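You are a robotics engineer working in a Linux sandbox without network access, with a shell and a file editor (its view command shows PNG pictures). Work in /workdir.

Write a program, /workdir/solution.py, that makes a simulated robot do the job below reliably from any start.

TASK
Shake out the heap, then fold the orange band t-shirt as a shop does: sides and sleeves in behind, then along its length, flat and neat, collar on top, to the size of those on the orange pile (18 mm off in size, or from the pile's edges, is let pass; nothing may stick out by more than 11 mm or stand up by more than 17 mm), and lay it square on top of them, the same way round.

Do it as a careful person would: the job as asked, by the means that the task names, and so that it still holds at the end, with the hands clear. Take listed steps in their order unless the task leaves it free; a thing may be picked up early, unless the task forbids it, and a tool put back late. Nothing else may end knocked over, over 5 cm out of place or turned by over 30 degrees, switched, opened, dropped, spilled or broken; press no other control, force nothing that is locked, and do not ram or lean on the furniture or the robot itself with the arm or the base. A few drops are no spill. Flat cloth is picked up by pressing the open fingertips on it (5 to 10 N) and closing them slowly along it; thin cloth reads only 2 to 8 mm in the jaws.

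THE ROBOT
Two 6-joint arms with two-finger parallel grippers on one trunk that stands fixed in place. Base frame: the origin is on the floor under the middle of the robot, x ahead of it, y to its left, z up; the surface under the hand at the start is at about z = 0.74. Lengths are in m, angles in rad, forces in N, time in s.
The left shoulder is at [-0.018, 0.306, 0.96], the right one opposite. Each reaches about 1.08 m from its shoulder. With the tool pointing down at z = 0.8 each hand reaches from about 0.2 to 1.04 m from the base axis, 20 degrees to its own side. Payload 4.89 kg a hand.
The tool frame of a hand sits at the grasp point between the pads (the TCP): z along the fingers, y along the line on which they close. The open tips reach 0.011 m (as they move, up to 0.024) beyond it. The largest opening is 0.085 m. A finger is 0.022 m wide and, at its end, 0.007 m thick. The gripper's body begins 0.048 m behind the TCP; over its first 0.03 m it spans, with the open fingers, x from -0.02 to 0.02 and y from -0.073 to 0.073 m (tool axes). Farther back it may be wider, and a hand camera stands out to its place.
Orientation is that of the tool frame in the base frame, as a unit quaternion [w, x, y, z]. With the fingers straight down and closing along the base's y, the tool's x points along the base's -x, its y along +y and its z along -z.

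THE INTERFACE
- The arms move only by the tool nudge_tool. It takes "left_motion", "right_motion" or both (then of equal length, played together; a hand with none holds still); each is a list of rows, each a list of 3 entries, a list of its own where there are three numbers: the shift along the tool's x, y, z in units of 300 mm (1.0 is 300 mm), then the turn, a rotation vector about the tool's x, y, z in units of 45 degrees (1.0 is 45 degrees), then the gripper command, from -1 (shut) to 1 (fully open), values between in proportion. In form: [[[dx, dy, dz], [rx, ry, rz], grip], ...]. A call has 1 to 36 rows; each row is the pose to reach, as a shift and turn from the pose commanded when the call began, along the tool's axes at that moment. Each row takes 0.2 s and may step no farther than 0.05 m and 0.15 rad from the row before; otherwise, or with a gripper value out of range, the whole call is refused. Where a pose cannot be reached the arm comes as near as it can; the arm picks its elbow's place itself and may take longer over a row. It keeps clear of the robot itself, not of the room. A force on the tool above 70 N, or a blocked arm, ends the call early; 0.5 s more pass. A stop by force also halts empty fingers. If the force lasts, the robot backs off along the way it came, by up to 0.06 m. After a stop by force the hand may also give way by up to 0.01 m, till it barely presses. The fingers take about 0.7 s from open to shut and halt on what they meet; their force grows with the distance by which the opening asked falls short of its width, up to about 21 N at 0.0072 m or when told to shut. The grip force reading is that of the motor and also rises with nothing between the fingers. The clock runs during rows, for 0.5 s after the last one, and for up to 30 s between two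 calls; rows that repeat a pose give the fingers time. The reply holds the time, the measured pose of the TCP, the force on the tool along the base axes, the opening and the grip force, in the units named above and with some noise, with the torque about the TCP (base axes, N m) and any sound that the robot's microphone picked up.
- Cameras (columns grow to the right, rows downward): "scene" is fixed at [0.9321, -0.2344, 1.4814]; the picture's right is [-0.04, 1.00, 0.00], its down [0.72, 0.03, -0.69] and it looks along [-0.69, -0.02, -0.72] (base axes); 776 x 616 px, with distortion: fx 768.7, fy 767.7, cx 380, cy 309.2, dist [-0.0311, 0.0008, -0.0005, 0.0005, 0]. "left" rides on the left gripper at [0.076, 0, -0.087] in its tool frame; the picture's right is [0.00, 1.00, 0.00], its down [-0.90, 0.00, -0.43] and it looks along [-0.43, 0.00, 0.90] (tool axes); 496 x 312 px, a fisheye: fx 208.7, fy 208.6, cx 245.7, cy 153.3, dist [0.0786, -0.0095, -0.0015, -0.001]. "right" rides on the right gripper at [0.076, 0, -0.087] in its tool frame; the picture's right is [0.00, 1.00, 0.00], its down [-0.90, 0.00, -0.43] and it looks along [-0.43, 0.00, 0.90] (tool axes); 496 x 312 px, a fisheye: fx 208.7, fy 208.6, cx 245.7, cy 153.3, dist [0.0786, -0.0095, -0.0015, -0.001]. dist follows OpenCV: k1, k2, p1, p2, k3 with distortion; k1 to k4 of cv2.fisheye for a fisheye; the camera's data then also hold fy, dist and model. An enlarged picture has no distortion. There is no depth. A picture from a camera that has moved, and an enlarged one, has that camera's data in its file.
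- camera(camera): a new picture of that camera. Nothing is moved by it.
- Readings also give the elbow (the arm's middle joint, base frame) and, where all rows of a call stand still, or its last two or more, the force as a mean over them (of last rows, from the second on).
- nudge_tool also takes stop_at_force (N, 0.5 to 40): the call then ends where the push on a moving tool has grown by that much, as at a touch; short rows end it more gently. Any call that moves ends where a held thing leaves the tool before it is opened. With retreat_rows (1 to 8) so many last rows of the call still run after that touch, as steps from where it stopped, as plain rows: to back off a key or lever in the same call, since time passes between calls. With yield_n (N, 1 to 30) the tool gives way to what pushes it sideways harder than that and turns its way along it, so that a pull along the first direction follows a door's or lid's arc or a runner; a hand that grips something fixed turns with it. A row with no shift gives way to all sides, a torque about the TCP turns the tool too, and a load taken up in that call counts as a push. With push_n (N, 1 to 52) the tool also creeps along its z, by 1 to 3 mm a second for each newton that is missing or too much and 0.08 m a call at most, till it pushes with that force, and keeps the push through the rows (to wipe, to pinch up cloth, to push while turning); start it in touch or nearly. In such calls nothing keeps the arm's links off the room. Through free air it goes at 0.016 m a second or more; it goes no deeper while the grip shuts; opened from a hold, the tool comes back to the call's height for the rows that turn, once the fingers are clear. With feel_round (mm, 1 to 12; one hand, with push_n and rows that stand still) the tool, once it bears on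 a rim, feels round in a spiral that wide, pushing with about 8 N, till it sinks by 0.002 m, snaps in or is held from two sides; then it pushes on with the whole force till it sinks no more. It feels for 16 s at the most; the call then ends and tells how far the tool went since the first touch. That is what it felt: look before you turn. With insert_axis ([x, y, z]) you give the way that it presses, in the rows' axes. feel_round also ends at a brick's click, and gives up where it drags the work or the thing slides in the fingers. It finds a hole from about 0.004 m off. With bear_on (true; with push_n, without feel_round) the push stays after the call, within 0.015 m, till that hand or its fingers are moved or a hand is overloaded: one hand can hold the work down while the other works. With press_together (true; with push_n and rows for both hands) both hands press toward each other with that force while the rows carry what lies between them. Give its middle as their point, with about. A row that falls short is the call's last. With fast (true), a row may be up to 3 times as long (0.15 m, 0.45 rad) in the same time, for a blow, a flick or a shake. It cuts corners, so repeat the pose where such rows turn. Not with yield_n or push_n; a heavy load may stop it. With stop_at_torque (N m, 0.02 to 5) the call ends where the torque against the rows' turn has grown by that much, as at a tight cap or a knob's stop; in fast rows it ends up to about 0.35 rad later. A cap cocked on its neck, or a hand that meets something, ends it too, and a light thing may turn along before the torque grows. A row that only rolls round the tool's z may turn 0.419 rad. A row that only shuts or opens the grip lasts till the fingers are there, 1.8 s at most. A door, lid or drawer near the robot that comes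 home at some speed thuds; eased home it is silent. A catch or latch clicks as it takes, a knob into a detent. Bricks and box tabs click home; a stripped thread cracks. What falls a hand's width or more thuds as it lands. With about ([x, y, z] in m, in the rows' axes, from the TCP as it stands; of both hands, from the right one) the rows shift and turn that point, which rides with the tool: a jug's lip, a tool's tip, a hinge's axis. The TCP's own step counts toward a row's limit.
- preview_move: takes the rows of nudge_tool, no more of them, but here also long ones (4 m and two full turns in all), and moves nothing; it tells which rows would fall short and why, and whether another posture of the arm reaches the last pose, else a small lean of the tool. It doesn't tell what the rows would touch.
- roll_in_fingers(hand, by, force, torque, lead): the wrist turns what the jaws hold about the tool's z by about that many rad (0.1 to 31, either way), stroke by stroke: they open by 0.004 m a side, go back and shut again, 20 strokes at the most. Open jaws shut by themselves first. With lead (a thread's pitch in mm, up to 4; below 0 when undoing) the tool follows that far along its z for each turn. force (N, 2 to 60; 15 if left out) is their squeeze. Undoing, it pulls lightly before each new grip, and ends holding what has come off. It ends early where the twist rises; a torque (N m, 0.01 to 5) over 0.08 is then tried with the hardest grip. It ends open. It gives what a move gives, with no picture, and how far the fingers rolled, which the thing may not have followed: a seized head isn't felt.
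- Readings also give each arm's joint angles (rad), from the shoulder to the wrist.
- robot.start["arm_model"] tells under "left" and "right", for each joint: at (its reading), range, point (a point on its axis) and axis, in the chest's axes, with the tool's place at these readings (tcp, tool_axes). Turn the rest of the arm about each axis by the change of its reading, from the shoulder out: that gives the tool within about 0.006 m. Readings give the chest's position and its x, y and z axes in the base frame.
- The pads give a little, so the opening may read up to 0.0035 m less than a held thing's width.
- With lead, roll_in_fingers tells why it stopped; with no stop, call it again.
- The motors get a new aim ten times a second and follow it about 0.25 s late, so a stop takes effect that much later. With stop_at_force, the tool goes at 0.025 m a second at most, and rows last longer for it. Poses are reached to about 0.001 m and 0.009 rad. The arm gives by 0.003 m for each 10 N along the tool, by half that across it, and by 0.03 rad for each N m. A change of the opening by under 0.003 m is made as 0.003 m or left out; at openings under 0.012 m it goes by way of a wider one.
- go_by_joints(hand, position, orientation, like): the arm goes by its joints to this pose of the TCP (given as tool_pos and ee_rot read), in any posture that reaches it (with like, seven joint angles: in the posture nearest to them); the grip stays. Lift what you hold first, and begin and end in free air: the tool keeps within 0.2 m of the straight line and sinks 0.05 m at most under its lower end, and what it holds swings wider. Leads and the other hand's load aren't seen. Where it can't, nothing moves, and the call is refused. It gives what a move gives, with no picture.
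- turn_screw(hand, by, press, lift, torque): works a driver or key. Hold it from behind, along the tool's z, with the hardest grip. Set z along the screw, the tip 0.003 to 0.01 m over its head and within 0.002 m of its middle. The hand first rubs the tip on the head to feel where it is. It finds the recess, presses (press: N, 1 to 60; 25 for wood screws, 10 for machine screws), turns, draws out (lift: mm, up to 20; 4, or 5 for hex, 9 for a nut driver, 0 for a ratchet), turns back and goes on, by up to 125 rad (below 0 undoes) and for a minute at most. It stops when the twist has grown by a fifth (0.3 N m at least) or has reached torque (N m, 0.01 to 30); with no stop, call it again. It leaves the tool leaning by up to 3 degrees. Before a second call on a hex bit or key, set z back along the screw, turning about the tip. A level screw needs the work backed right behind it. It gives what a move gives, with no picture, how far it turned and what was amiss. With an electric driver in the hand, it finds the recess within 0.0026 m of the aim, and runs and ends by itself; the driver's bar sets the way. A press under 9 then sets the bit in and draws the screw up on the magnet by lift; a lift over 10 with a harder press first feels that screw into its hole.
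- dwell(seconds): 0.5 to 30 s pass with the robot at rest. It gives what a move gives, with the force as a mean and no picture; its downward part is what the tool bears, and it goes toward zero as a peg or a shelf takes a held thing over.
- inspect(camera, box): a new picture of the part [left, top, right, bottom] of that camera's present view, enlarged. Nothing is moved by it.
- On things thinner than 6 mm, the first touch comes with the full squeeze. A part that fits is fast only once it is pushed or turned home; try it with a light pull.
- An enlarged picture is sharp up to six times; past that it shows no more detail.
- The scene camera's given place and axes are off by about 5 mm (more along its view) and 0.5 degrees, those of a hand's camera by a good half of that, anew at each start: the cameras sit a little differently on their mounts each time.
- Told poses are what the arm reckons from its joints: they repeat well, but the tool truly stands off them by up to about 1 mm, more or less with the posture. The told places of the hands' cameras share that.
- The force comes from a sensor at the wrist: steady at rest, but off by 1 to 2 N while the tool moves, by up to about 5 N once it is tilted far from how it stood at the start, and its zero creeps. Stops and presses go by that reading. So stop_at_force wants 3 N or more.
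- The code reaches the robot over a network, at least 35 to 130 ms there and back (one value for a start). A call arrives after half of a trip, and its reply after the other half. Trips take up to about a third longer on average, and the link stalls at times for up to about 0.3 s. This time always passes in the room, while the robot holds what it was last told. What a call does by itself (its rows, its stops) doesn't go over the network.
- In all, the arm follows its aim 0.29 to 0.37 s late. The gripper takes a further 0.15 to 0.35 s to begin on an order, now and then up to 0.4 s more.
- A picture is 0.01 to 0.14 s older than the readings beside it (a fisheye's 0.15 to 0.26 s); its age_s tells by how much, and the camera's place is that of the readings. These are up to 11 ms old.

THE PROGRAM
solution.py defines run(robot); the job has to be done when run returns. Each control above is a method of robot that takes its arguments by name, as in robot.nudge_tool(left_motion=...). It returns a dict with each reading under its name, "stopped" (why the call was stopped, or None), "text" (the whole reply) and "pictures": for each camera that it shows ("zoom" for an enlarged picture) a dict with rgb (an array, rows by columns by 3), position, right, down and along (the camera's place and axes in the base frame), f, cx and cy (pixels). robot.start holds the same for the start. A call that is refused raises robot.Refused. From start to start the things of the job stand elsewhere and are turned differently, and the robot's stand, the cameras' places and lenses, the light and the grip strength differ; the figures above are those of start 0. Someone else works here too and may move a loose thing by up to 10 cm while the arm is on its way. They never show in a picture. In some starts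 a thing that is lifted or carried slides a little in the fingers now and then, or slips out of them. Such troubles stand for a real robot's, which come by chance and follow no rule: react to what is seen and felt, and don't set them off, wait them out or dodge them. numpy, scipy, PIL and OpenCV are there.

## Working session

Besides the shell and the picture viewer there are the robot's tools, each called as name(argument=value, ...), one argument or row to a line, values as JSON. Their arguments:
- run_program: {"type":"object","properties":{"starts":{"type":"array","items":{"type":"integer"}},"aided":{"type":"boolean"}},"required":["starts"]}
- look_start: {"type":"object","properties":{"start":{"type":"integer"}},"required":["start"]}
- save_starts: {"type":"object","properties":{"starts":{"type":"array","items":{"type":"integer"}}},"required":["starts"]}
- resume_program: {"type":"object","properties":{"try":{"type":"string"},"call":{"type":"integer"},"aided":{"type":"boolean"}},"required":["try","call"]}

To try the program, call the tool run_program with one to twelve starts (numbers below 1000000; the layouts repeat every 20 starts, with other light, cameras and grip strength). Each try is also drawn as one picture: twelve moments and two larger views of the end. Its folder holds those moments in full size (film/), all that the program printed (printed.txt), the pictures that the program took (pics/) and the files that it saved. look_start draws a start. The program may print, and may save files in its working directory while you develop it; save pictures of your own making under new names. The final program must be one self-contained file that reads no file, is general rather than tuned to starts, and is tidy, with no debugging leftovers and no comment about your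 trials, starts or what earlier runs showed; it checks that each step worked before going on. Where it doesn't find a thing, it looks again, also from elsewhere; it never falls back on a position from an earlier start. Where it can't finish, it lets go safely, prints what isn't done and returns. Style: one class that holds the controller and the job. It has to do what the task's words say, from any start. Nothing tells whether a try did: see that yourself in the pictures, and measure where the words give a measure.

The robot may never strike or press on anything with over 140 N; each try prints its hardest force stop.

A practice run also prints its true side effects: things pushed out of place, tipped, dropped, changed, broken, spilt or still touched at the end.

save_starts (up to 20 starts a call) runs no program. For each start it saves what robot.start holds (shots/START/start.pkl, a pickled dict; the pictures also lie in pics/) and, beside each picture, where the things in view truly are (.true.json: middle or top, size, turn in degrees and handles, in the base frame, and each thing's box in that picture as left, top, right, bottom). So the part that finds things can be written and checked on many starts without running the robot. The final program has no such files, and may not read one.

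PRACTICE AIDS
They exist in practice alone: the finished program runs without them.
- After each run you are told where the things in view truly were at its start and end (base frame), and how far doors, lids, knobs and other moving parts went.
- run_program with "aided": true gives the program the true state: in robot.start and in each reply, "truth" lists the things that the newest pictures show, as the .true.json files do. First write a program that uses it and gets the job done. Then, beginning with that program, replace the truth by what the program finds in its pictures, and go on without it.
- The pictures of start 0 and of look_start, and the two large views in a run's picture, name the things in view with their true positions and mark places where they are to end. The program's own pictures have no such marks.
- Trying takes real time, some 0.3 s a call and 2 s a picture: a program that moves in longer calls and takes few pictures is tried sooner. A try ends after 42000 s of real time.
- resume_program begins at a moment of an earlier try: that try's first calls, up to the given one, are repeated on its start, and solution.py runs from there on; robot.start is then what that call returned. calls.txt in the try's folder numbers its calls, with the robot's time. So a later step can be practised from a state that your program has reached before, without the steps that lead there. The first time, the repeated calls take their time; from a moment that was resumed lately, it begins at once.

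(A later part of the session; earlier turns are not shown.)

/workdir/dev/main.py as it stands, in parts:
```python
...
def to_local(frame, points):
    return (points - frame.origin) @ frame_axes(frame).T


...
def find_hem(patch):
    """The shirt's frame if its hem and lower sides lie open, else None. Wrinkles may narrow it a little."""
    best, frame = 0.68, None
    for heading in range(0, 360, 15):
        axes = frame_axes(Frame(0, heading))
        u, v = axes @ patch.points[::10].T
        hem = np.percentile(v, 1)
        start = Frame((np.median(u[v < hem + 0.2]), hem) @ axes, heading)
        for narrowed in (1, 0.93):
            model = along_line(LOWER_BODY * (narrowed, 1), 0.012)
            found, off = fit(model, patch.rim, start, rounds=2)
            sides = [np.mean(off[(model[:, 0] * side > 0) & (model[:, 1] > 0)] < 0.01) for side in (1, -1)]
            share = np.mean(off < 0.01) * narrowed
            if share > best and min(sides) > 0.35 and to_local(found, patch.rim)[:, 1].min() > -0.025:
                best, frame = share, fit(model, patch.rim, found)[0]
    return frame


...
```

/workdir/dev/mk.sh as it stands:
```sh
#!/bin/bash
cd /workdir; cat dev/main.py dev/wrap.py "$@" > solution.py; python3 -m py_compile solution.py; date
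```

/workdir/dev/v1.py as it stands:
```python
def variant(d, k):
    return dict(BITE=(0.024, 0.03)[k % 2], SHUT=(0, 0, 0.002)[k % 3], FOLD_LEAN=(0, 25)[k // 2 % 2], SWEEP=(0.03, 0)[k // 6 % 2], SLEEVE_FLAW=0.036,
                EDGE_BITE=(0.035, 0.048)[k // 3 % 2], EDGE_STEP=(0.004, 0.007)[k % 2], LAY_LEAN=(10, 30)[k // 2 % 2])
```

View /workdir/dev/o.png

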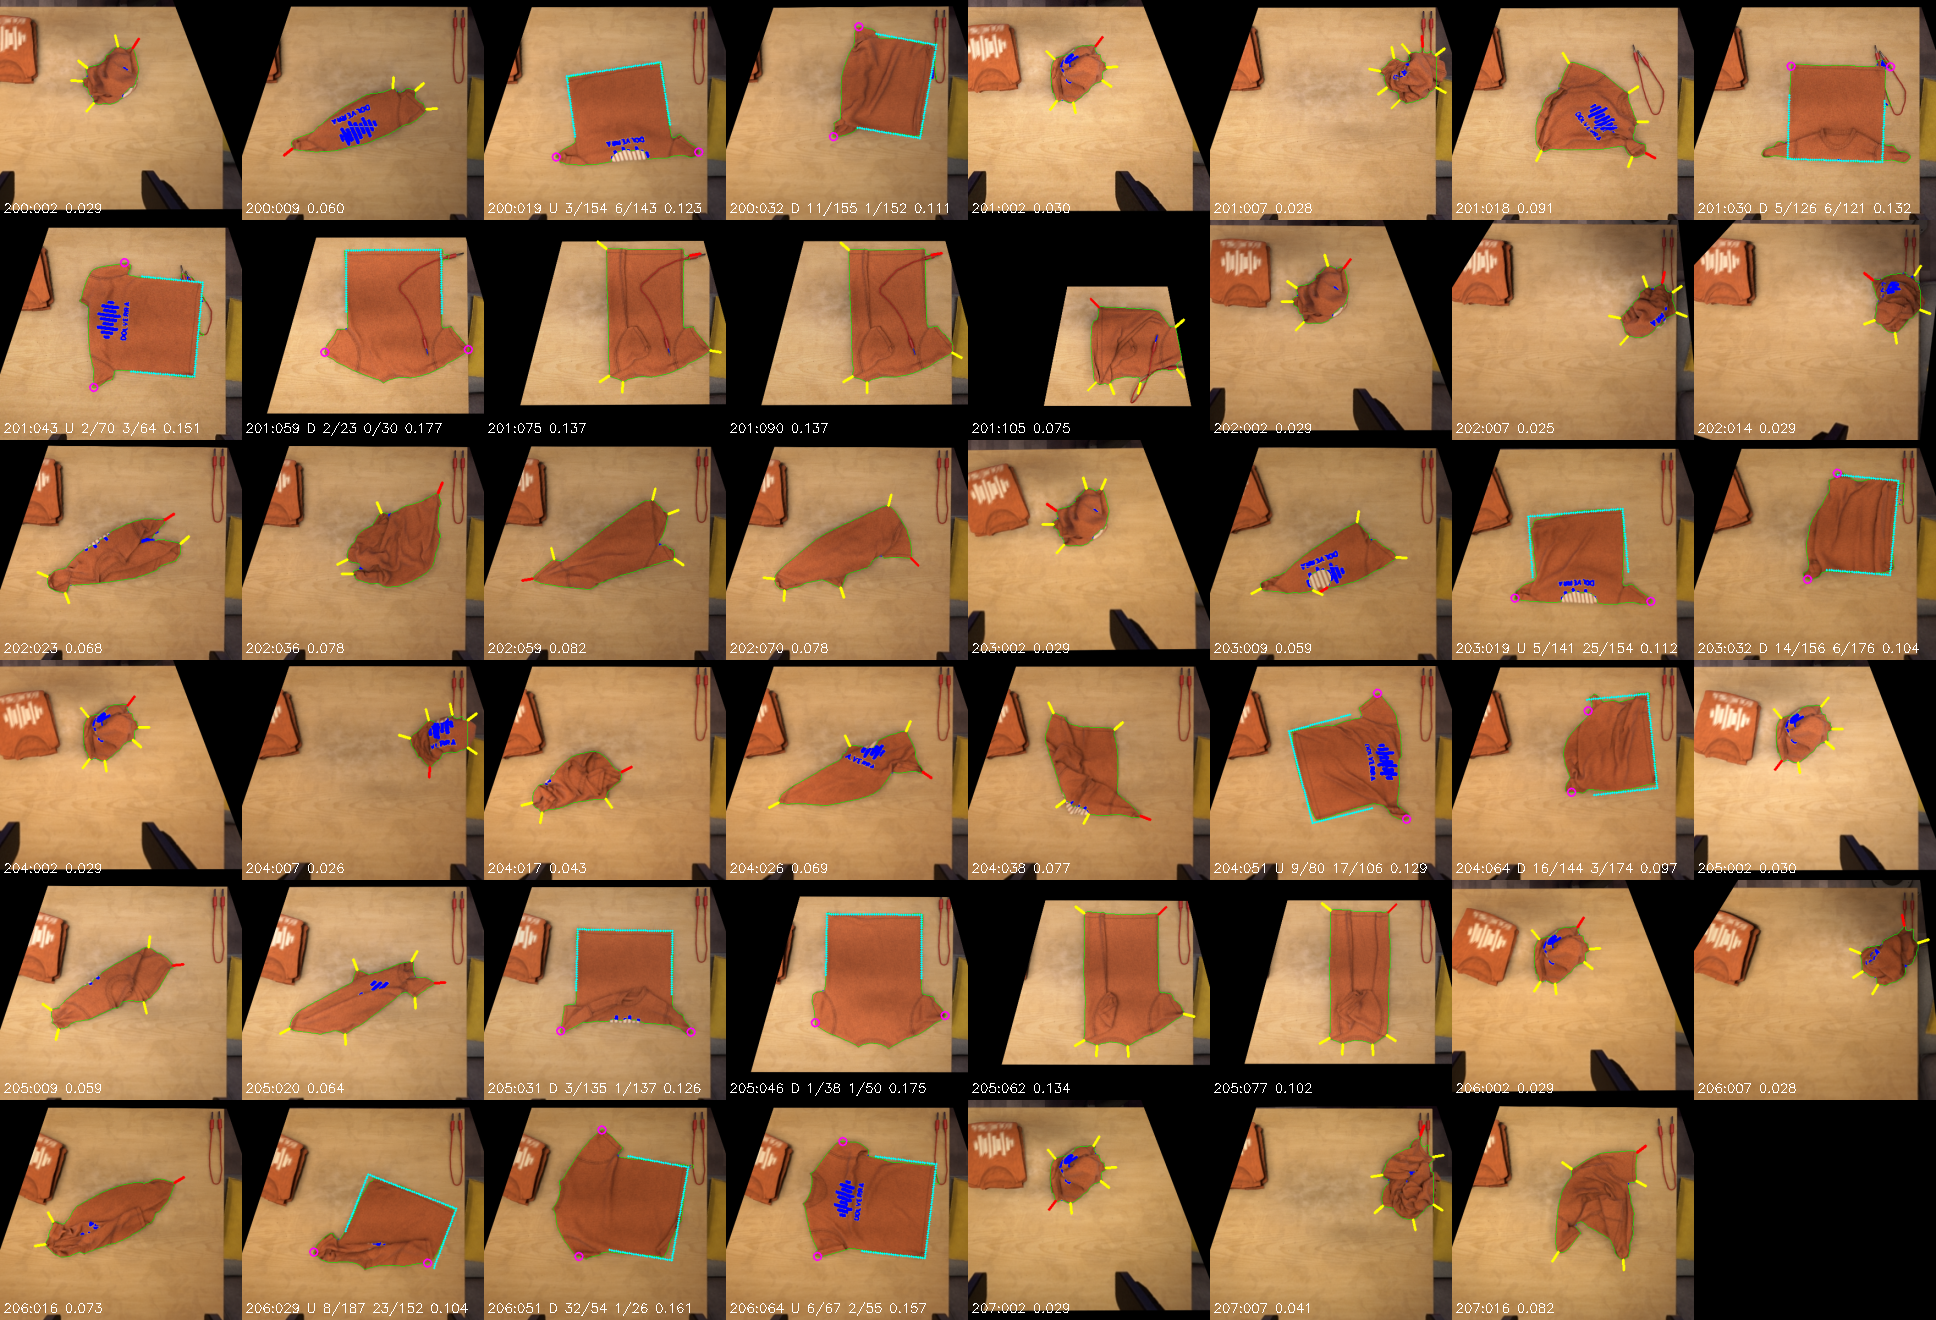

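```bash
cd /workdir && python3 - <<'E'
s=open('dev/main.py').read()
old='''            if share > best and min(sides) > 0.35 and to_local(found, patch.rim)[:, 1].min() > -0.025:
'''
new='''            u, v = to_local(found, patch.rim).T
            if share > best and min(sides) > 0.35 and v.min() > -0.025 and np.abs(u[v < 0.1]).max(initial=0) < 0.205:
'''
assert old in s
s=s.replace(old,new)
open('dev/main.py','w').write(s)
E
./dev/mk.sh dev/v1.py; python3 dev/mock.py 300 301 2>&1 | cut -c1-420
```

```text
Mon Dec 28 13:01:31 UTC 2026
300 t 139.4 .122SSffLP []
301 t 123.8 .122SffLP []
```

run_program(
  starts=[300,301,302,303,304,305,306,307,308,309,310,311],
  aided=true,
)

```text
start 300: the program ran to its end; ended at 216 s after 117 calls; force stops 0; side effects: none; picture: runs/009_start300/film.png
truly, at the start (base frame, m): orange band t-shirt middle [0.519, -0.33, 0.775], its own corners (two of the hem, then the upper outer ends) [[0.438, -0.325, 0.742], [0.514, -0.307, 0.741], [0.536, -0.428, 0.741], [0.458, -0.257, 0.743]], the middle of its top edge [0.61, -0.382, 0.741], 17% lying open; red patch lead middle [0.45, 0.046, 0.743]; red patch plug middle [0.317, 0.031, 0.747], turned -100.0 degrees; red patch plug middle [0.317, 0.059, 0.747], turned -134.0 degrees; folded orange t-shirt middle [0.42, -0.708, 0.771], turned -90.0 degrees; folded orange t-shirt middle [0.429, -0.705, 0.75], turned -93.0 degrees; yellow patch plug middle [0.657, -0.781, 0.747], turned -101.0 degrees; yellow patch plug middle [0.657, -0.809, 0.747], turned -167.0 degrees
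truly, at the end (base frame, m): orange band t-shirt middle [0.713, -0.222, 0.746], its own corners (two of the hem, then the upper outer ends) [[0.78, -0.519, 0.754], [0.624, -0.254, 0.754], [0.884, 0.013, 0.741], [0.482, -0.315, 0.747]], the middle of its top edge [0.617, -0.07, 0.742], 66% lying open; red patch lead middle [0.45, 0.046, 0.743]; red patch plug middle [0.317, 0.059, 0.747], turned -134.0 degrees; red patch plug middle [0.317, 0.031, 0.747], turned -100.0 degrees
Setback: a hand could not go all the way

start 301: the program ran to its end; ended at 208 s after 105 calls; force stops 0; side effects: none; picture: runs/009_start301/film.png
truly, at the start (base frame, m): orange band t-shirt middle [0.502, -0.35, 0.775], its own corners (two of the hem, then the upper outer ends) [[0.582, -0.354, 0.742], [0.506, -0.373, 0.741], [0.485, -0.252, 0.741], [0.562, -0.423, 0.743]], the middle of its top edge [0.41, -0.297, 0.741], 17% lying open; folded orange t-shirt middle [0.45, -0.665, 0.771], turned -83.0 degrees; folded orange t-shirt middle [0.462, -0.655, 0.75], turned -86.0 degrees; red patch lead middle [0.45, 0.046, 0.743]; red patch plug middle [0.317, 0.031, 0.747], turned -100.0 degrees; yellow patch plug middle [0.657, -0.781, 0.747], turned -101.0 degrees; red patch plug middle [0.317, 0.059, 0.747], turned -134.0 degrees; yellow patch plug middle [0.657, -0.809, 0.747], turned -167.0 degrees; green patch plug middle [0.657, -0.846, 0.747], turned -127.0 degrees; blue patch lead middle [0.451, -0.865, 0.743]
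truly, at the end (base frame, m): orange band t-shirt middle [0.615, -0.239, 0.746], its own corners (two of the hem, then the upper outer ends) [[0.496, 0.014, 0.742], [0.703, -0.003, 0.747], [0.565, -0.345, 0.757], [0.381, -0.334, 0.747]], the middle of its top edge [0.641, -0.453, 0.742], 71% lying open; red patch lead middle [0.45, 0.046, 0.743]; red patch plug middle [0.317, 0.059, 0.747], turned -137.0 degrees; red patch plug middle [0.317, 0.031, 0.747], turned -102.0 degrees

start 302: the program ran to its end; ended at 223 s after 117 calls; force stops 0; side effects: none; picture: runs/009_start302/film.png
truly, at the start (base frame, m): orange band t-shirt middle [0.519, -0.33, 0.775], its own corners (two of the hem, then the upper outer ends) [[0.438, -0.325, 0.742], [0.514, -0.307, 0.741], [0.536, -0.428, 0.741], [0.458, -0.257, 0.743]], the middle of its top edge [0.61, -0.382, 0.741], 17% lying open; folded orange t-shirt middle [0.438, -0.624, 0.771], turned -90.0 degrees; folded orange t-shirt middle [0.447, -0.621, 0.75], turned -93.0 degrees; red patch lead middle [0.45, 0.046, 0.743]; red patch plug middle [0.317, 0.031, 0.747], turned -100.0 degrees; red patch plug middle [0.317, 0.059, 0.747], turned -134.0 degrees
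truly, at the end (base frame, m): orange band t-shirt middle [0.613, -0.246, 0.751], its own corners (two of the hem, then the upper outer ends) [[0.842, -0.074, 0.742], [0.58, -0.144, 0.775], [0.48, -0.456, 0.744], [0.646, -0.22, 0.741]], the middle of its top edge [0.464, -0.332, 0.743], 43% lying open; red patch lead middle [0.45, 0.045, 0.743]; red patch plug middle [0.317, 0.059, 0.747], turned -114.0 degrees; red patch plug middle [0.317, 0.031, 0.747], turned -99.0 degrees
Setback: a pinch came up empty
Setback: a pinch came up empty
Setback: a pinch came up empty
Setback: a pinch came up empty
Setback: a pinch came up empty
Setback: the shirt slipped from the fingers

start 303: the program ran to its end; ended at 210 s after 116 calls; force stops 0; side effects: none; picture: runs/009_start303/film.png
truly, at the start (base frame, m): orange band t-shirt middle [0.519, -0.33, 0.775], its own corners (two of the hem, then the upper outer ends) [[0.438, -0.325, 0.742], [0.514, -0.307, 0.741], [0.536, -0.428, 0.741], [0.458, -0.257, 0.743]], the middle of its top edge [0.61, -0.382, 0.741], 17% lying open; folded orange t-shirt middle [0.45, -0.651, 0.771], turned -73.0 degrees; folded orange t-shirt middle [0.46, -0.638, 0.75], turned -75.0 degrees; red patch lead middle [0.45, 0.046, 0.743]; red patch plug middle [0.317, 0.031, 0.747], turned -100.0 degrees; red patch plug middle [0.317, 0.059, 0.747], turned -134.0 degrees; blue patch plug middle [0.317, -0.851, 0.747], turned -116.0 degrees
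truly, at the end (base frame, m): orange band t-shirt middle [0.723, -0.223, 0.747], its own corners (two of the hem, then the upper outer ends) [[0.774, -0.525, 0.75], [0.634, -0.263, 0.753], [0.885, 0.016, 0.757], [0.5, -0.311, 0.741]], the middle of its top edge [0.644, -0.067, 0.743], 62% lying open; red patch lead middle [0.45, 0.046, 0.743]; red patch plug middle [0.317, 0.059, 0.747], turned -134.0 degrees; red patch plug middle [0.317, 0.031, 0.747], turned -100.0 degrees
Setback: a hand could not go all the way

start 304: the program ran to its end; ended at 196 s after 112 calls; force stops 0; side effects: none; picture: runs/009_start304/film.png
truly, at the start (base frame, m): orange band t-shirt middle [0.502, -0.35, 0.775], its own corners (two of the hem, then the upper outer ends) [[0.582, -0.354, 0.742], [0.506, -0.373, 0.741], [0.485, -0.252, 0.741], [0.562, -0.423, 0.743]], the middle of its top edge [0.41, -0.297, 0.741], 17% lying open; folded orange t-shirt middle [0.48, -0.649, 0.771], turned -79.0 degrees; folded orange t-shirt middle [0.491, -0.637, 0.75], turned -81.0 degrees; red patch lead middle [0.45, 0.046, 0.743]; red patch plug middle [0.317, 0.031, 0.747], turned -100.0 degrees; red patch plug middle [0.317, 0.059, 0.747], turned -134.0 degrees; blue patch plug middle [0.317, -0.851, 0.747], turned -116.0 degrees; blue patch lead middle [0.451, -0.865, 0.743]; blue patch plug middle [0.317, -0.879, 0.747], turned -100.0 degrees; yellow patch plug middle [0.657, -0.781, 0.747], turned -101.0 degrees
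truly, at the end (base frame, m): orange band t-shirt middle [0.648, -0.182, 0.751], its own corners (two of the hem, then the upper outer ends) [[0.799, -0.002, 0.743], [0.629, -0.042, 0.741], [0.404, -0.22, 0.741], [0.887, -0.303, 0.748]], the middle of its top edge [0.655, -0.343, 0.742], 69% lying open; red patch plug middle [0.317, 0.031, 0.747], turned -141.0 degrees; red patch lead middle [0.45, 0.047, 0.743]; red patch plug middle [0.317, 0.059, 0.747], turned 121.0 degrees
Setback: stopped in row 6 (left hand): the arm was blocked (arm near the other arm); the commanded pose is now the measured one
Setback: a hand could not go all the way
Setback: a hand could not go all the way
Setback: a hand could not go all the way
Setback: a hand could not go all the way
Setback: a hand could not go all the way
Setback: a hand could not go all the way
Setback: a hand could not go all the way
Setback: a hand could not go all the way
Setback: a hand could not go all the way
Setback: a hand could not go all the way
Setback: a hand could not go all the way
The shirt is not folded on the pile.

start 305: the program ran to its end; ended at 221 s after 124 calls; force stops 0; side effects: none; picture: runs/009_start305/film.png
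truly, at the start (base frame, m): orange band t-shirt middle [0.502, -0.35, 0.775], its own corners (two of the hem, then the upper outer ends) [[0.582, -0.354, 0.742], [0.506, -0.373, 0.741], [0.485, -0.252, 0.741], [0.562, -0.423, 0.743]], the middle of its top edge [0.41, -0.297, 0.741], 17% lying open; red patch lead middle [0.45, 0.046, 0.743]; folded orange t-shirt middle [0.482, -0.614, 0.771], turned -102.0 degrees; folded orange t-shirt middle [0.492, -0.617, 0.75], turned -104.0 degrees; red patch plug middle [0.317, 0.031, 0.747], turned -100.0 degrees; red patch plug middle [0.317, 0.059, 0.747], turned -134.0 degrees
truly, at the end (base frame, m): orange band t-shirt middle [0.717, -0.249, 0.746], its own corners (two of the hem, then the upper outer ends) [[0.716, -0.556, 0.753], [0.61, -0.265, 0.75], [0.878, 0.004, 0.744], [0.492, -0.324, 0.743]], the middle of its top edge [0.643, -0.08, 0.743], 60% lying open; red patch lead middle [0.45, 0.046, 0.743]; red patch plug middle [0.317, 0.059, 0.747], turned -134.0 degrees; red patch plug middle [0.317, 0.031, 0.747], turned -100.0 degrees
Setback: a hand could not go all the way
Setback: a pinch came up empty
Setback: a pinch came up empty
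Setback: a pinch came up empty
Setback: a pinch came up empty

start 306: the program ran to its end; ended at 204 s after 111 calls; force stops 0; side effects: none; picture: runs/009_start306/film.png
truly, at the start (base frame, m): orange band t-shirt middle [0.502, -0.35, 0.775], its own corners (two of the hem, then the upper outer ends) [[0.582, -0.354, 0.742], [0.506, -0.373, 0.741], [0.485, -0.252, 0.741], [0.562, -0.423, 0.743]], the middle of its top edge [0.41, -0.297, 0.741], 17% lying open; red patch lead middle [0.45, 0.046, 0.743]; folded orange t-shirt middle [0.476, -0.624, 0.771], turned -110.0 degrees; folded orange t-shirt middle [0.486, -0.622, 0.75], turned -112.0 degrees; red patch plug middle [0.317, 0.031, 0.747], turned -100.0 degrees; red patch plug middle [0.317, 0.059, 0.747], turned -134.0 degrees; yellow patch plug middle [0.657, -0.781, 0.747], turned -101.0 degrees
truly, at the end (base frame, m): orange band t-shirt middle [0.641, -0.321, 0.757], its own corners (two of the hem, then the upper outer ends) [[0.828, -0.409, 0.753], [0.705, -0.367, 0.763], [0.58, -0.252, 0.741], [0.501, -0.381, 0.758]], the middle of its top edge [0.492, -0.298, 0.747], 38% lying open; red patch lead middle [0.45, 0.046, 0.743]; red patch plug middle [0.317, 0.059, 0.747], turned -134.0 degrees; red patch plug middle [0.317, 0.031, 0.747], turned -100.0 degrees
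Setback: a hand could not go all the way
Setback: a hand could not go all the way

start 307: the program ran to its end; ended at 208 s after 111 calls; force stops 0; side effects: none; picture: runs/009_start307/film.png
truly, at the start (base frame, m): orange band t-shirt middle [0.502, -0.35, 0.775], its own corners (two of the hem, then the upper outer ends) [[0.582, -0.354, 0.742], [0.506, -0.373, 0.741], [0.485, -0.252, 0.741], [0.562, -0.423, 0.743]], the middle of its top edge [0.41, -0.297, 0.741], 17% lying open; folded orange t-shirt middle [0.44, -0.639, 0.771], turned -86.0 degrees; folded orange t-shirt middle [0.451, -0.631, 0.75], turned -88.0 degrees; red patch lead middle [0.45, 0.046, 0.743]; blue patch lead middle [0.451, -0.865, 0.743]; red patch plug middle [0.317, 0.031, 0.747], turned -100.0 degrees; blue patch plug middle [0.317, -0.851, 0.747], turned -116.0 degrees; red patch plug middle [0.317, 0.059, 0.747], turned -134.0 degrees; yellow patch plug middle [0.657, -0.781, 0.747], turned -101.0 degrees; yellow patch plug middle [0.657, -0.809, 0.747], turned -167.0 degrees; blue patch plug middle [0.317, -0.879, 0.747], turned -100.0 degrees; green patch plug middle [0.657, -0.846, 0.747], turned -127.0 degrees
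truly, at the end (base frame, m): orange band t-shirt middle [0.728, -0.216, 0.746], its own corners (two of the hem, then the upper outer ends) [[0.631, -0.246, 0.754], [0.784, -0.504, 0.758], [0.498, -0.303, 0.747], [0.882, 0.016, 0.754]], the middle of its top edge [0.641, -0.06, 0.747], 60% lying open; red patch lead middle [0.45, 0.046, 0.743]; red patch plug middle [0.317, 0.059, 0.747], turned -134.0 degrees; red patch plug middle [0.317, 0.031, 0.747], turned -100.0 degrees

start 308: the program ran to its end; ended at 210 s after 132 calls; force stops 0; side effects: none; picture: runs/009_start308/film.png
truly, at the start (base frame, m): orange band t-shirt middle [0.502, -0.35, 0.775], its own corners (two of the hem, then the upper outer ends) [[0.582, -0.354, 0.742], [0.506, -0.373, 0.741], [0.485, -0.252, 0.741], [0.562, -0.423, 0.743]], the middle of its top edge [0.41, -0.297, 0.741], 17% lying open; folded orange t-shirt middle [0.446, -0.633, 0.771], turned -106.0 degrees; folded orange t-shirt middle [0.456, -0.634, 0.75], turned -108.0 degrees; red patch plug middle [0.317, 0.031, 0.747], turned -100.0 degrees; red patch plug middle [0.317, 0.059, 0.747], turned -134.0 degrees; red patch lead middle [0.45, 0.046, 0.743]
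truly, at the end (base frame, m): orange band t-shirt middle [0.701, -0.255, 0.746], its own corners (two of the hem, then the upper outer ends) [[0.868, -0.003, 0.751], [0.611, -0.183, 0.755], [0.739, -0.539, 0.753], [0.6, -0.144, 0.742]], the middle of its top edge [0.558, -0.374, 0.742], 60% lying open; red patch lead middle [0.45, 0.046, 0.743]; red patch plug middle [0.317, 0.059, 0.747], turned -134.0 degrees; red patch plug middle [0.317, 0.031, 0.747], turned -100.0 degrees
Setback: a pinch came up empty
Setback: a pinch came up empty
Setback: a hand could not go all the way
Setback: a hand could not go all the way
Setback: a pinch came up empty
Setback: a pinch came up empty
Setback: stopped in row 5 (left hand): the arm was blocked (arm near the other arm); the commanded pose is now the measured one
Setback: a pinch came up empty

start 309: the program ran to its end; ended at 201 s after 117 calls; force stops 0; side effects: none; picture: runs/009_start309/film.png
truly, at the start (base frame, m): orange band t-shirt middle [0.502, -0.35, 0.775], its own corners (two of the hem, then the upper outer ends) [[0.582, -0.354, 0.742], [0.506, -0.373, 0.741], [0.485, -0.252, 0.741], [0.562, -0.423, 0.743]], the middle of its top edge [0.41, -0.297, 0.741], 17% lying open; red patch lead middle [0.45, 0.046, 0.743]; folded orange t-shirt middle [0.429, -0.683, 0.771], turned -96.0 degrees; folded orange t-shirt middle [0.438, -0.685, 0.75], turned -98.0 degrees; red patch plug middle [0.317, 0.031, 0.747], turned -100.0 degrees; red patch plug middle [0.317, 0.059, 0.747], turned -134.0 degrees
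truly, at the end (base frame, m): orange band t-shirt middle [0.748, -0.218, 0.752], its own corners (two of the hem, then the upper outer ends) [[0.713, -0.437, 0.747], [0.707, -0.315, 0.748], [0.729, -0.097, 0.748], [0.567, -0.17, 0.747]], the middle of its top edge [0.814, -0.054, 0.747], 43% lying open; red patch lead middle [0.45, 0.046, 0.743]; red patch plug middle [0.317, 0.059, 0.747], turned -134.0 degrees; red patch plug middle [0.317, 0.031, 0.747], turned -100.0 degrees
Setback: stopped in row 6 (left hand): the arm was blocked (arm near the other arm); the commanded pose is now the measured one
Setback: a hand could not go all the way
Setback: a hand could not go all the way
Setback: stopped in row 6 (left hand): the arm was blocked (arm near the other arm); the commanded pose is now the measured one
Setback: a hand could not go all the way

start 310: the program ran to its end; ended at 113 s after 90 calls; force stops 0; side effects: none; picture: runs/009_start310/film.png
truly, at the start (base frame, m): orange band t-shirt middle [0.502, -0.35, 0.775], its own corners (two of the hem, then the upper outer ends) [[0.582, -0.354, 0.742], [0.506, -0.373, 0.741], [0.485, -0.252, 0.741], [0.562, -0.423, 0.743]], the middle of its top edge [0.41, -0.297, 0.741], 17% lying open; folded orange t-shirt middle [0.463, -0.645, 0.771], turned -95.0 degrees; red patch plug middle [0.317, 0.031, 0.747], turned -100.0 degrees; folded orange t-shirt middle [0.473, -0.646, 0.75], turned -98.0 degrees; red patch plug middle [0.317, 0.059, 0.747], turned -134.0 degrees; red patch lead middle [0.45, 0.046, 0.743]
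truly, at the end (base frame, m): orange band t-shirt middle [0.698, -0.331, 0.75], its own corners (two of the hem, then the upper outer ends) [[0.417, -0.293, 0.743], [0.552, -0.31, 0.782], [0.868, -0.481, 0.749], [0.622, -0.154, 0.75]], the middle of its top edge [0.858, -0.29, 0.742], 51% lying open; red patch plug middle [0.317, 0.031, 0.747], turned -100.0 degrees; red patch lead middle [0.45, 0.046, 0.743]; folded orange t-shirt middle [0.463, -0.645, 0.771], turned -95.0 degrees; folded orange t-shirt middle [0.473, -0.646, 0.75], turned -98.0 degrees; red patch plug middle [0.317, 0.059, 0.747], turned -134.0 degrees; yellow patch lead middle [0.791, -0.794, 0.743]; yellow patch plug middle [0.657, -0.781, 0.747], turned -101.0 degrees; yellow patch plug middle [0.657, -0.809, 0.747], turned -167.0 degrees
Setback: a pinch came up empty
Setback: a hand could not go all the way
Setback: a hand could not go all the way
Setback: a hand could not go all the way
Setback: a hand could not go all the way
Setback: a hand could not go all the way
Setback: a hand could not go all the way
Setback: a hand could not go all the way
Setback: a hand could not go all the way
Setback: a hand could not go all the way
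Setback: a hand could not go all the way
Setback: a hand could not go all the way
The shirt is not folded on the pile.

start 311: the program ran to its end; ended at 201 s after 101 calls; force stops 0; side effects: none; picture: runs/009_start311/film.png
truly, at the start (base frame, m): orange band t-shirt middle [0.519, -0.33, 0.775], its own corners (two of the hem, then the upper outer ends) [[0.438, -0.325, 0.742], [0.514, -0.307, 0.741], [0.536, -0.428, 0.741], [0.458, -0.257, 0.743]], the middle of its top edge [0.61, -0.382, 0.741], 17% lying open; folded orange t-shirt middle [0.449, -0.678, 0.771], turned -90.0 degrees; folded orange t-shirt middle [0.458, -0.675, 0.75], turned -93.0 degrees; red patch lead middle [0.45, 0.046, 0.743]; blue patch plug middle [0.317, -0.851, 0.747], turned -116.0 degrees; red patch plug middle [0.317, 0.031, 0.747], turned -100.0 degrees; blue patch lead middle [0.451, -0.865, 0.743]; blue patch plug middle [0.317, -0.879, 0.747], turned -100.0 degrees; red patch plug middle [0.317, 0.059, 0.747], turned -134.0 degrees
truly, at the end (base frame, m): orange band t-shirt middle [0.671, -0.24, 0.747], its own corners (two of the hem, then the upper outer ends) [[0.813, -0.015, 0.742], [0.536, 0.0, 0.752], [0.401, -0.344, 0.742], [0.897, -0.334, 0.741]], the middle of its top edge [0.638, -0.305, 0.746], 73% lying open; red patch lead middle [0.45, 0.046, 0.743]; red patch plug middle [0.317, 0.059, 0.747], turned -134.0 degrees; red patch plug middle [0.317, 0.031, 0.747], turned -100.0 degrees
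Setback: the shirt slipped from the fingers
```

```bash
cd /workdir; cat > dev/sheet2.py <<'E'
import sys,cv2,numpy as np,glob,re
# sheet2.py scale cols dirs... : one row per run of its survey maps
sc,cols=float(sys.argv[1]),int(sys.argv[2]); rows=[]
for d in sys.argv[3:]:
    fs=sorted([f for f in glob.glob(d+'/v_*.png') if re.search(r'v_(\d+|P)\.png',f)],key=lambda f:int(re.search(r'v_(\w+)\.png',f)[1].replace('P','999')))
    ims=[]
    for f in fs:
        im=cv2.resize(cv2.imread(f)[20:425,170:570],None,fx=sc,fy=sc,interpolation=cv2.INTER_AREA)
        cv2.putText(im,d[-3:]+':'+f.split('v_')[-1][:-4],(2,12),0,0.42,(0,255,255),1); ims.append(im)
    ims+=[ims[0]*0]*(-len(ims)%cols)
    rows+=[np.hstack(ims[i:i+cols]) for i in range(0,len(ims),cols)]
cv2.imwrite('/workdir/dev/o.png',np.vstack(rows))
E
python3 dev/sheet2.py 0.4 12 runs/009_start30[0-5]; for k in 300 301 302 303 304 305; do echo == $k; grep -B1 "^    !" runs/009_start$k/log.txt | grep -v "^--" | cut -c1-330 | head -8; done
```

```text
== 300
#26 [1408] t=40.2 nudg open_by_two_tips<spread_out(7) STOP l [0.519,-0.014,1.263] F[-0.1,-1.8,-0.9] w0.0024 | r [0.382,-0.525,1.262] F[0.0,1.6,-0.5] w0.0032
    ! ["stopped in row 5 (left hand): the force on the tool changed by as much as was asked; the commanded pose now lies on the row's line, as far along as the tool got"]
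#36 [2347] t=61.0 nudg open_by_two_tips<spread_out(4) STOP l [0.528,0.017,1.264] F[0.3,-1.7,0.3] w0.0019 | r [0.374,-0.556,1.262] F[0.4,1.5,-0.8] w0.0027
    ! ["stopped in row 4 (left hand): the force on the tool changed by as much as was asked; the commanded pose now lies on the row's line, as far along as the tool got"]
#46 [3628] t=82.0 nudg open_by_two_tips<spread_out(6) STOP l [0.522,-0.006,1.263] F[-0.3,-1.6,0.4] w0.0019 | r [0.38,-0.533,1.263] F[0.8,1.8,-0.9] w0.0032
    ! ["stopped in row 4 (left hand): the force on the tool changed by as much as was asked; the commanded pose now lies on the row's line, as far along as the tool got"]
#63 [5421] t=112.4 nudg pinch<pinch_pair(9)  l [0.462,-0.212,0.856] F[0.1,0.7,0.8] w0.04 | r [0.926,-0.441,0.842] F[-0.1,-0.3,-0.1] w0.04
    ! ['left hand out of reach, approached as far as the arm can: row 6 (row 6: the arm would meet the other arm; short by 0.034 m and 0.14 rad)']
== 301
#22 [785] t=30.2 prev can_pinch<open_by_two_tips(1)  
    ! ['left hand would fall short: row 1 (row 1: the arm would meet the other arm; short by 0.012 m and 0.035 rad; another posture of the arm reaches the last pose)', 'right hand would fall short: row 1 (row 1: the arm would meet the other arm; short by 0.012 m and 0.017 rad; another posture of the arm reaches the last pose)']
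#27 [1378] t=40.6 nudg open_by_two_tips<spread_out(9) STOP l [0.518,-0.019,1.263] F[-0.5,-2.5,0.0] w0.004 | r [0.382,-0.521,1.263] F[-0.1,2.7,0.1] w0.002
    ! ["stopped in row 6 (right hand): the force on the tool changed by as much as was asked; the commanded pose now lies on the row's line, as far along as the tool got"]
#37 [2392] t=61.9 nudg open_by_two_tips<spread_out(8) STOP l [0.519,-0.017,1.263] F[-0.3,-2.3,-0.6] w0.0029 | r [0.382,-0.524,1.263] F[0.8,1.6,-0.2] w0.0029
    ! ["stopped in row 5 (left hand): the force on the tool changed by as much as was asked; the commanded pose now lies on the row's line, as far along as the tool got"]
#47 [3876] t=83.7 nudg open_by_two_tips<lay_by_side(7) STOP l [0.527,0.014,1.264] F[-0.9,-3.4,0.2] w0.0033 | r [0.374,-0.554,1.263] F[0.9,3.6,-0.2] w0.0029
    ! ["stopped in row 7 (right hand): the force on the tool changed by as much as was asked; the commanded pose now lies on the row's line, as far along as the tool got"]
== 302
#26 [1777] t=43.0 nudg open_by_two_tips<spread_out(8) STOP l [0.519,-0.011,1.264] F[-1.4,-2.1,-0.4] w0.0032 | r [0.381,-0.529,1.263] F[0.8,1.7,-0.6] w0.0032
    ! ["stopped in row 6 (right hand): the force on the tool changed by as much as was asked; the commanded pose now lies on the row's line, as far along as the tool got"]
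#43 [3394] t=76.2 nudg open_by_two_tips<spread_out(6) STOP l [0.523,0.0,1.264] F[-1.5,-2.8,-0.4] w0.0028 | r [0.378,-0.54,1.264] F[0.7,2.2,0.1] w0.0037
    ! ["stopped in row 5 (left hand): the force on the tool changed by as much as was asked; the commanded pose now lies on the row's line, as far along as the tool got"]
#60 [5553] t=109.1 nudg open_by_two_tips<spread_out(5) STOP l [0.524,0.002,1.263] F[-0.9,-2.6,-0.7] w0.0032 | r [0.378,-0.543,1.264] F[0.4,2.8,-0.2] w0.0037
    ! ["stopped in row 5 (left hand): the force on the tool changed by as much as was asked; the commanded pose now lies on the row's line, as far along as the tool got"]
#77 [7367] t=141.0 nudg open_by_two_tips<spread_out(5) STOP l [0.522,-0.007,1.265] F[-1.4,-1.9,0.3] w0.0032 | r [0.38,-0.534,1.264] F[0.2,1.3,-0.1] w0.0037
    ! ["stopped in row 4 (left hand): the force on the tool changed by as much as was asked; the commanded pose now lies on the row's line, as far along as the tool got"]
== 303
#26 [1658] t=37.6 nudg open_by_two_tips<spread_out(9) STOP l [0.515,-0.035,1.264] F[-0.4,-2.3,-0.6] w0.0034 | r [0.387,-0.507,1.263] F[0.0,2.3,-0.9] w0.0042
    ! ["stopped in row 5 (left hand): the force on the tool changed by as much as was asked; the commanded pose now lies on the row's line, as far along as the tool got"]
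#36 [2755] t=59.6 nudg open_by_two_tips<spread_out(6) STOP l [0.521,-0.001,1.263] F[-0.9,-2.1,-0.7] w0.0042 | r [0.377,-0.539,1.264] F[0.8,1.8,-0.6] w0.0027
    ! ["stopped in row 5 (left hand): the force on the tool changed by as much as was asked; the commanded pose now lies on the row's line, as far along as the tool got"]
#46 [4299] t=79.9 nudg open_by_two_tips<spread_out(7) STOP l [0.518,-0.014,1.264] F[-0.8,-2.6,-0.1] w0.0042 | r [0.382,-0.526,1.264] F[1.1,2.8,-0.8] w0.0034
    ! ["stopped in row 5 (left hand): the force on the tool changed by as much as was asked; the commanded pose now lies on the row's line, as far along as the tool got"]
#66 [7101] t=117.1 nudg open_by_two_tips<spread_out(6) STOP l [0.526,0.012,1.264] F[-0.7,-2.3,-0.3] w0.0034 | r [0.375,-0.553,1.264] F[0.7,2.4,-0.1] w0.0023
    ! ["stopped in row 6 (right hand): the force on the tool changed by as much as was asked; the commanded pose now lies on the row's line, as far along as the tool got"]
== 304
#22 [919] t=26.6 prev can_pinch<open_by_two_tips(1)  
    ! ['right hand would fall short: row 1 (row 1: the arm would meet the other arm; short by 0.021 m and 0.052 rad; another posture of the arm reaches the last pose)']
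#27 [1618] t=37.7 nudg open_by_two_tips<spread_out(8) STOP l [0.518,-0.02,1.263] F[-0.2,-2.5,-0.4] w0.0024 | r [0.383,-0.519,1.264] F[0.5,2.4,-0.4] w0.0036
    ! ["stopped in row 5 (left hand): the force on the tool changed by as much as was asked; the commanded pose now lies on the row's line, as far along as the tool got"]
#97 [9168] t=182.9 nudg pinch<pinch_pair(8) STOP l [0.434,-0.076,0.903] F[0.6,-0.2,-0.4] w0.0401 | r [0.81,-0.28,1.0] F[-1.4,0.1,0.5] w0.0396
    ! ['left hand out of reach, approached as far as the arm can: row 5 (row 5: the arm would meet the other arm; short by 0.059 m and 0.105 rad)', 'right hand out of reach, approached as far as the arm can: row 5 (row 5: the arm would meet the other arm; short by 0.063 m and 0.192 rad)', 'stopped in row 6 (left hand): the arm w
#102 [9181] t=186.9 nudg pinch<pinch_pair(8)  l [0.414,-0.157,0.867] F[0.6,0.5,-0.4] w0.0403 | r [0.855,-0.291,0.897] F[-0.9,0.0,0.2] w0.0403
    ! ['left hand out of reach, approached as far as the arm can: row 5 (row 5: the arm would meet the other arm; short by 0.067 m and 0.105 rad)', 'right hand out of reach, approached as far as the arm can: row 5 (row 5: the arm would meet the other arm; short by 0.061 m and 0.175 rad)']
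== 305
#23 [820] t=30.2 nudg pinch<pinch_pair(9)  l [0.506,-0.222,0.851] F[-0.5,-0.7,-0.1] w0.0465 | r [0.928,-0.453,0.852] F[0.2,0.7,1.2] w0.0465
    ! ['left hand out of reach, approached as far as the arm can: row 6 (row 6: the arm would meet the other arm; short by 0.023 m and 0.087 rad)', 'right hand out of reach, approached as far as the arm can: row 6 (row 6: the arm would meet the other arm; short by 0.012 m and 0.017 rad)']
#31 [1648] t=44.0 nudg open_by_two_tips<spread_out(9) STOP l [0.513,-0.036,1.264] F[-1.1,-2.3,-0.7] w0.0037 | r [0.387,-0.505,1.265] F[0.7,3.5,-0.2] w0.0037
    ! ["stopped in row 4 (left hand): the force on the tool changed by as much as was asked; the commanded pose now lies on the row's line, as far along as the tool got"]
#41 [2635] t=63.9 nudg open_by_two_tips<spread_out(8) STOP l [0.519,-0.016,1.263] F[-0.5,-1.7,-0.8] w0.0039 | r [0.383,-0.524,1.263] F[1.1,2.6,-0.2] w0.0028
    ! ["stopped in row 6 (left hand): the force on the tool changed by as much as was asked; the commanded pose now lies on the row's line, as far along as the tool got"]
#58 [5153] t=93.8 nudg open_by_two_tips<spread_out(7) STOP l [0.518,-0.018,1.264] F[0.4,-2.0,-0.2] w0.0044 | r [0.382,-0.523,1.264] F[0.9,2.5,-0.1] w0.0037
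    ! ["stopped in row 5 (right hand): the force on the tool changed by as much as was asked; the commanded pose now lies on the row's line, as far along as the tool got"]
```

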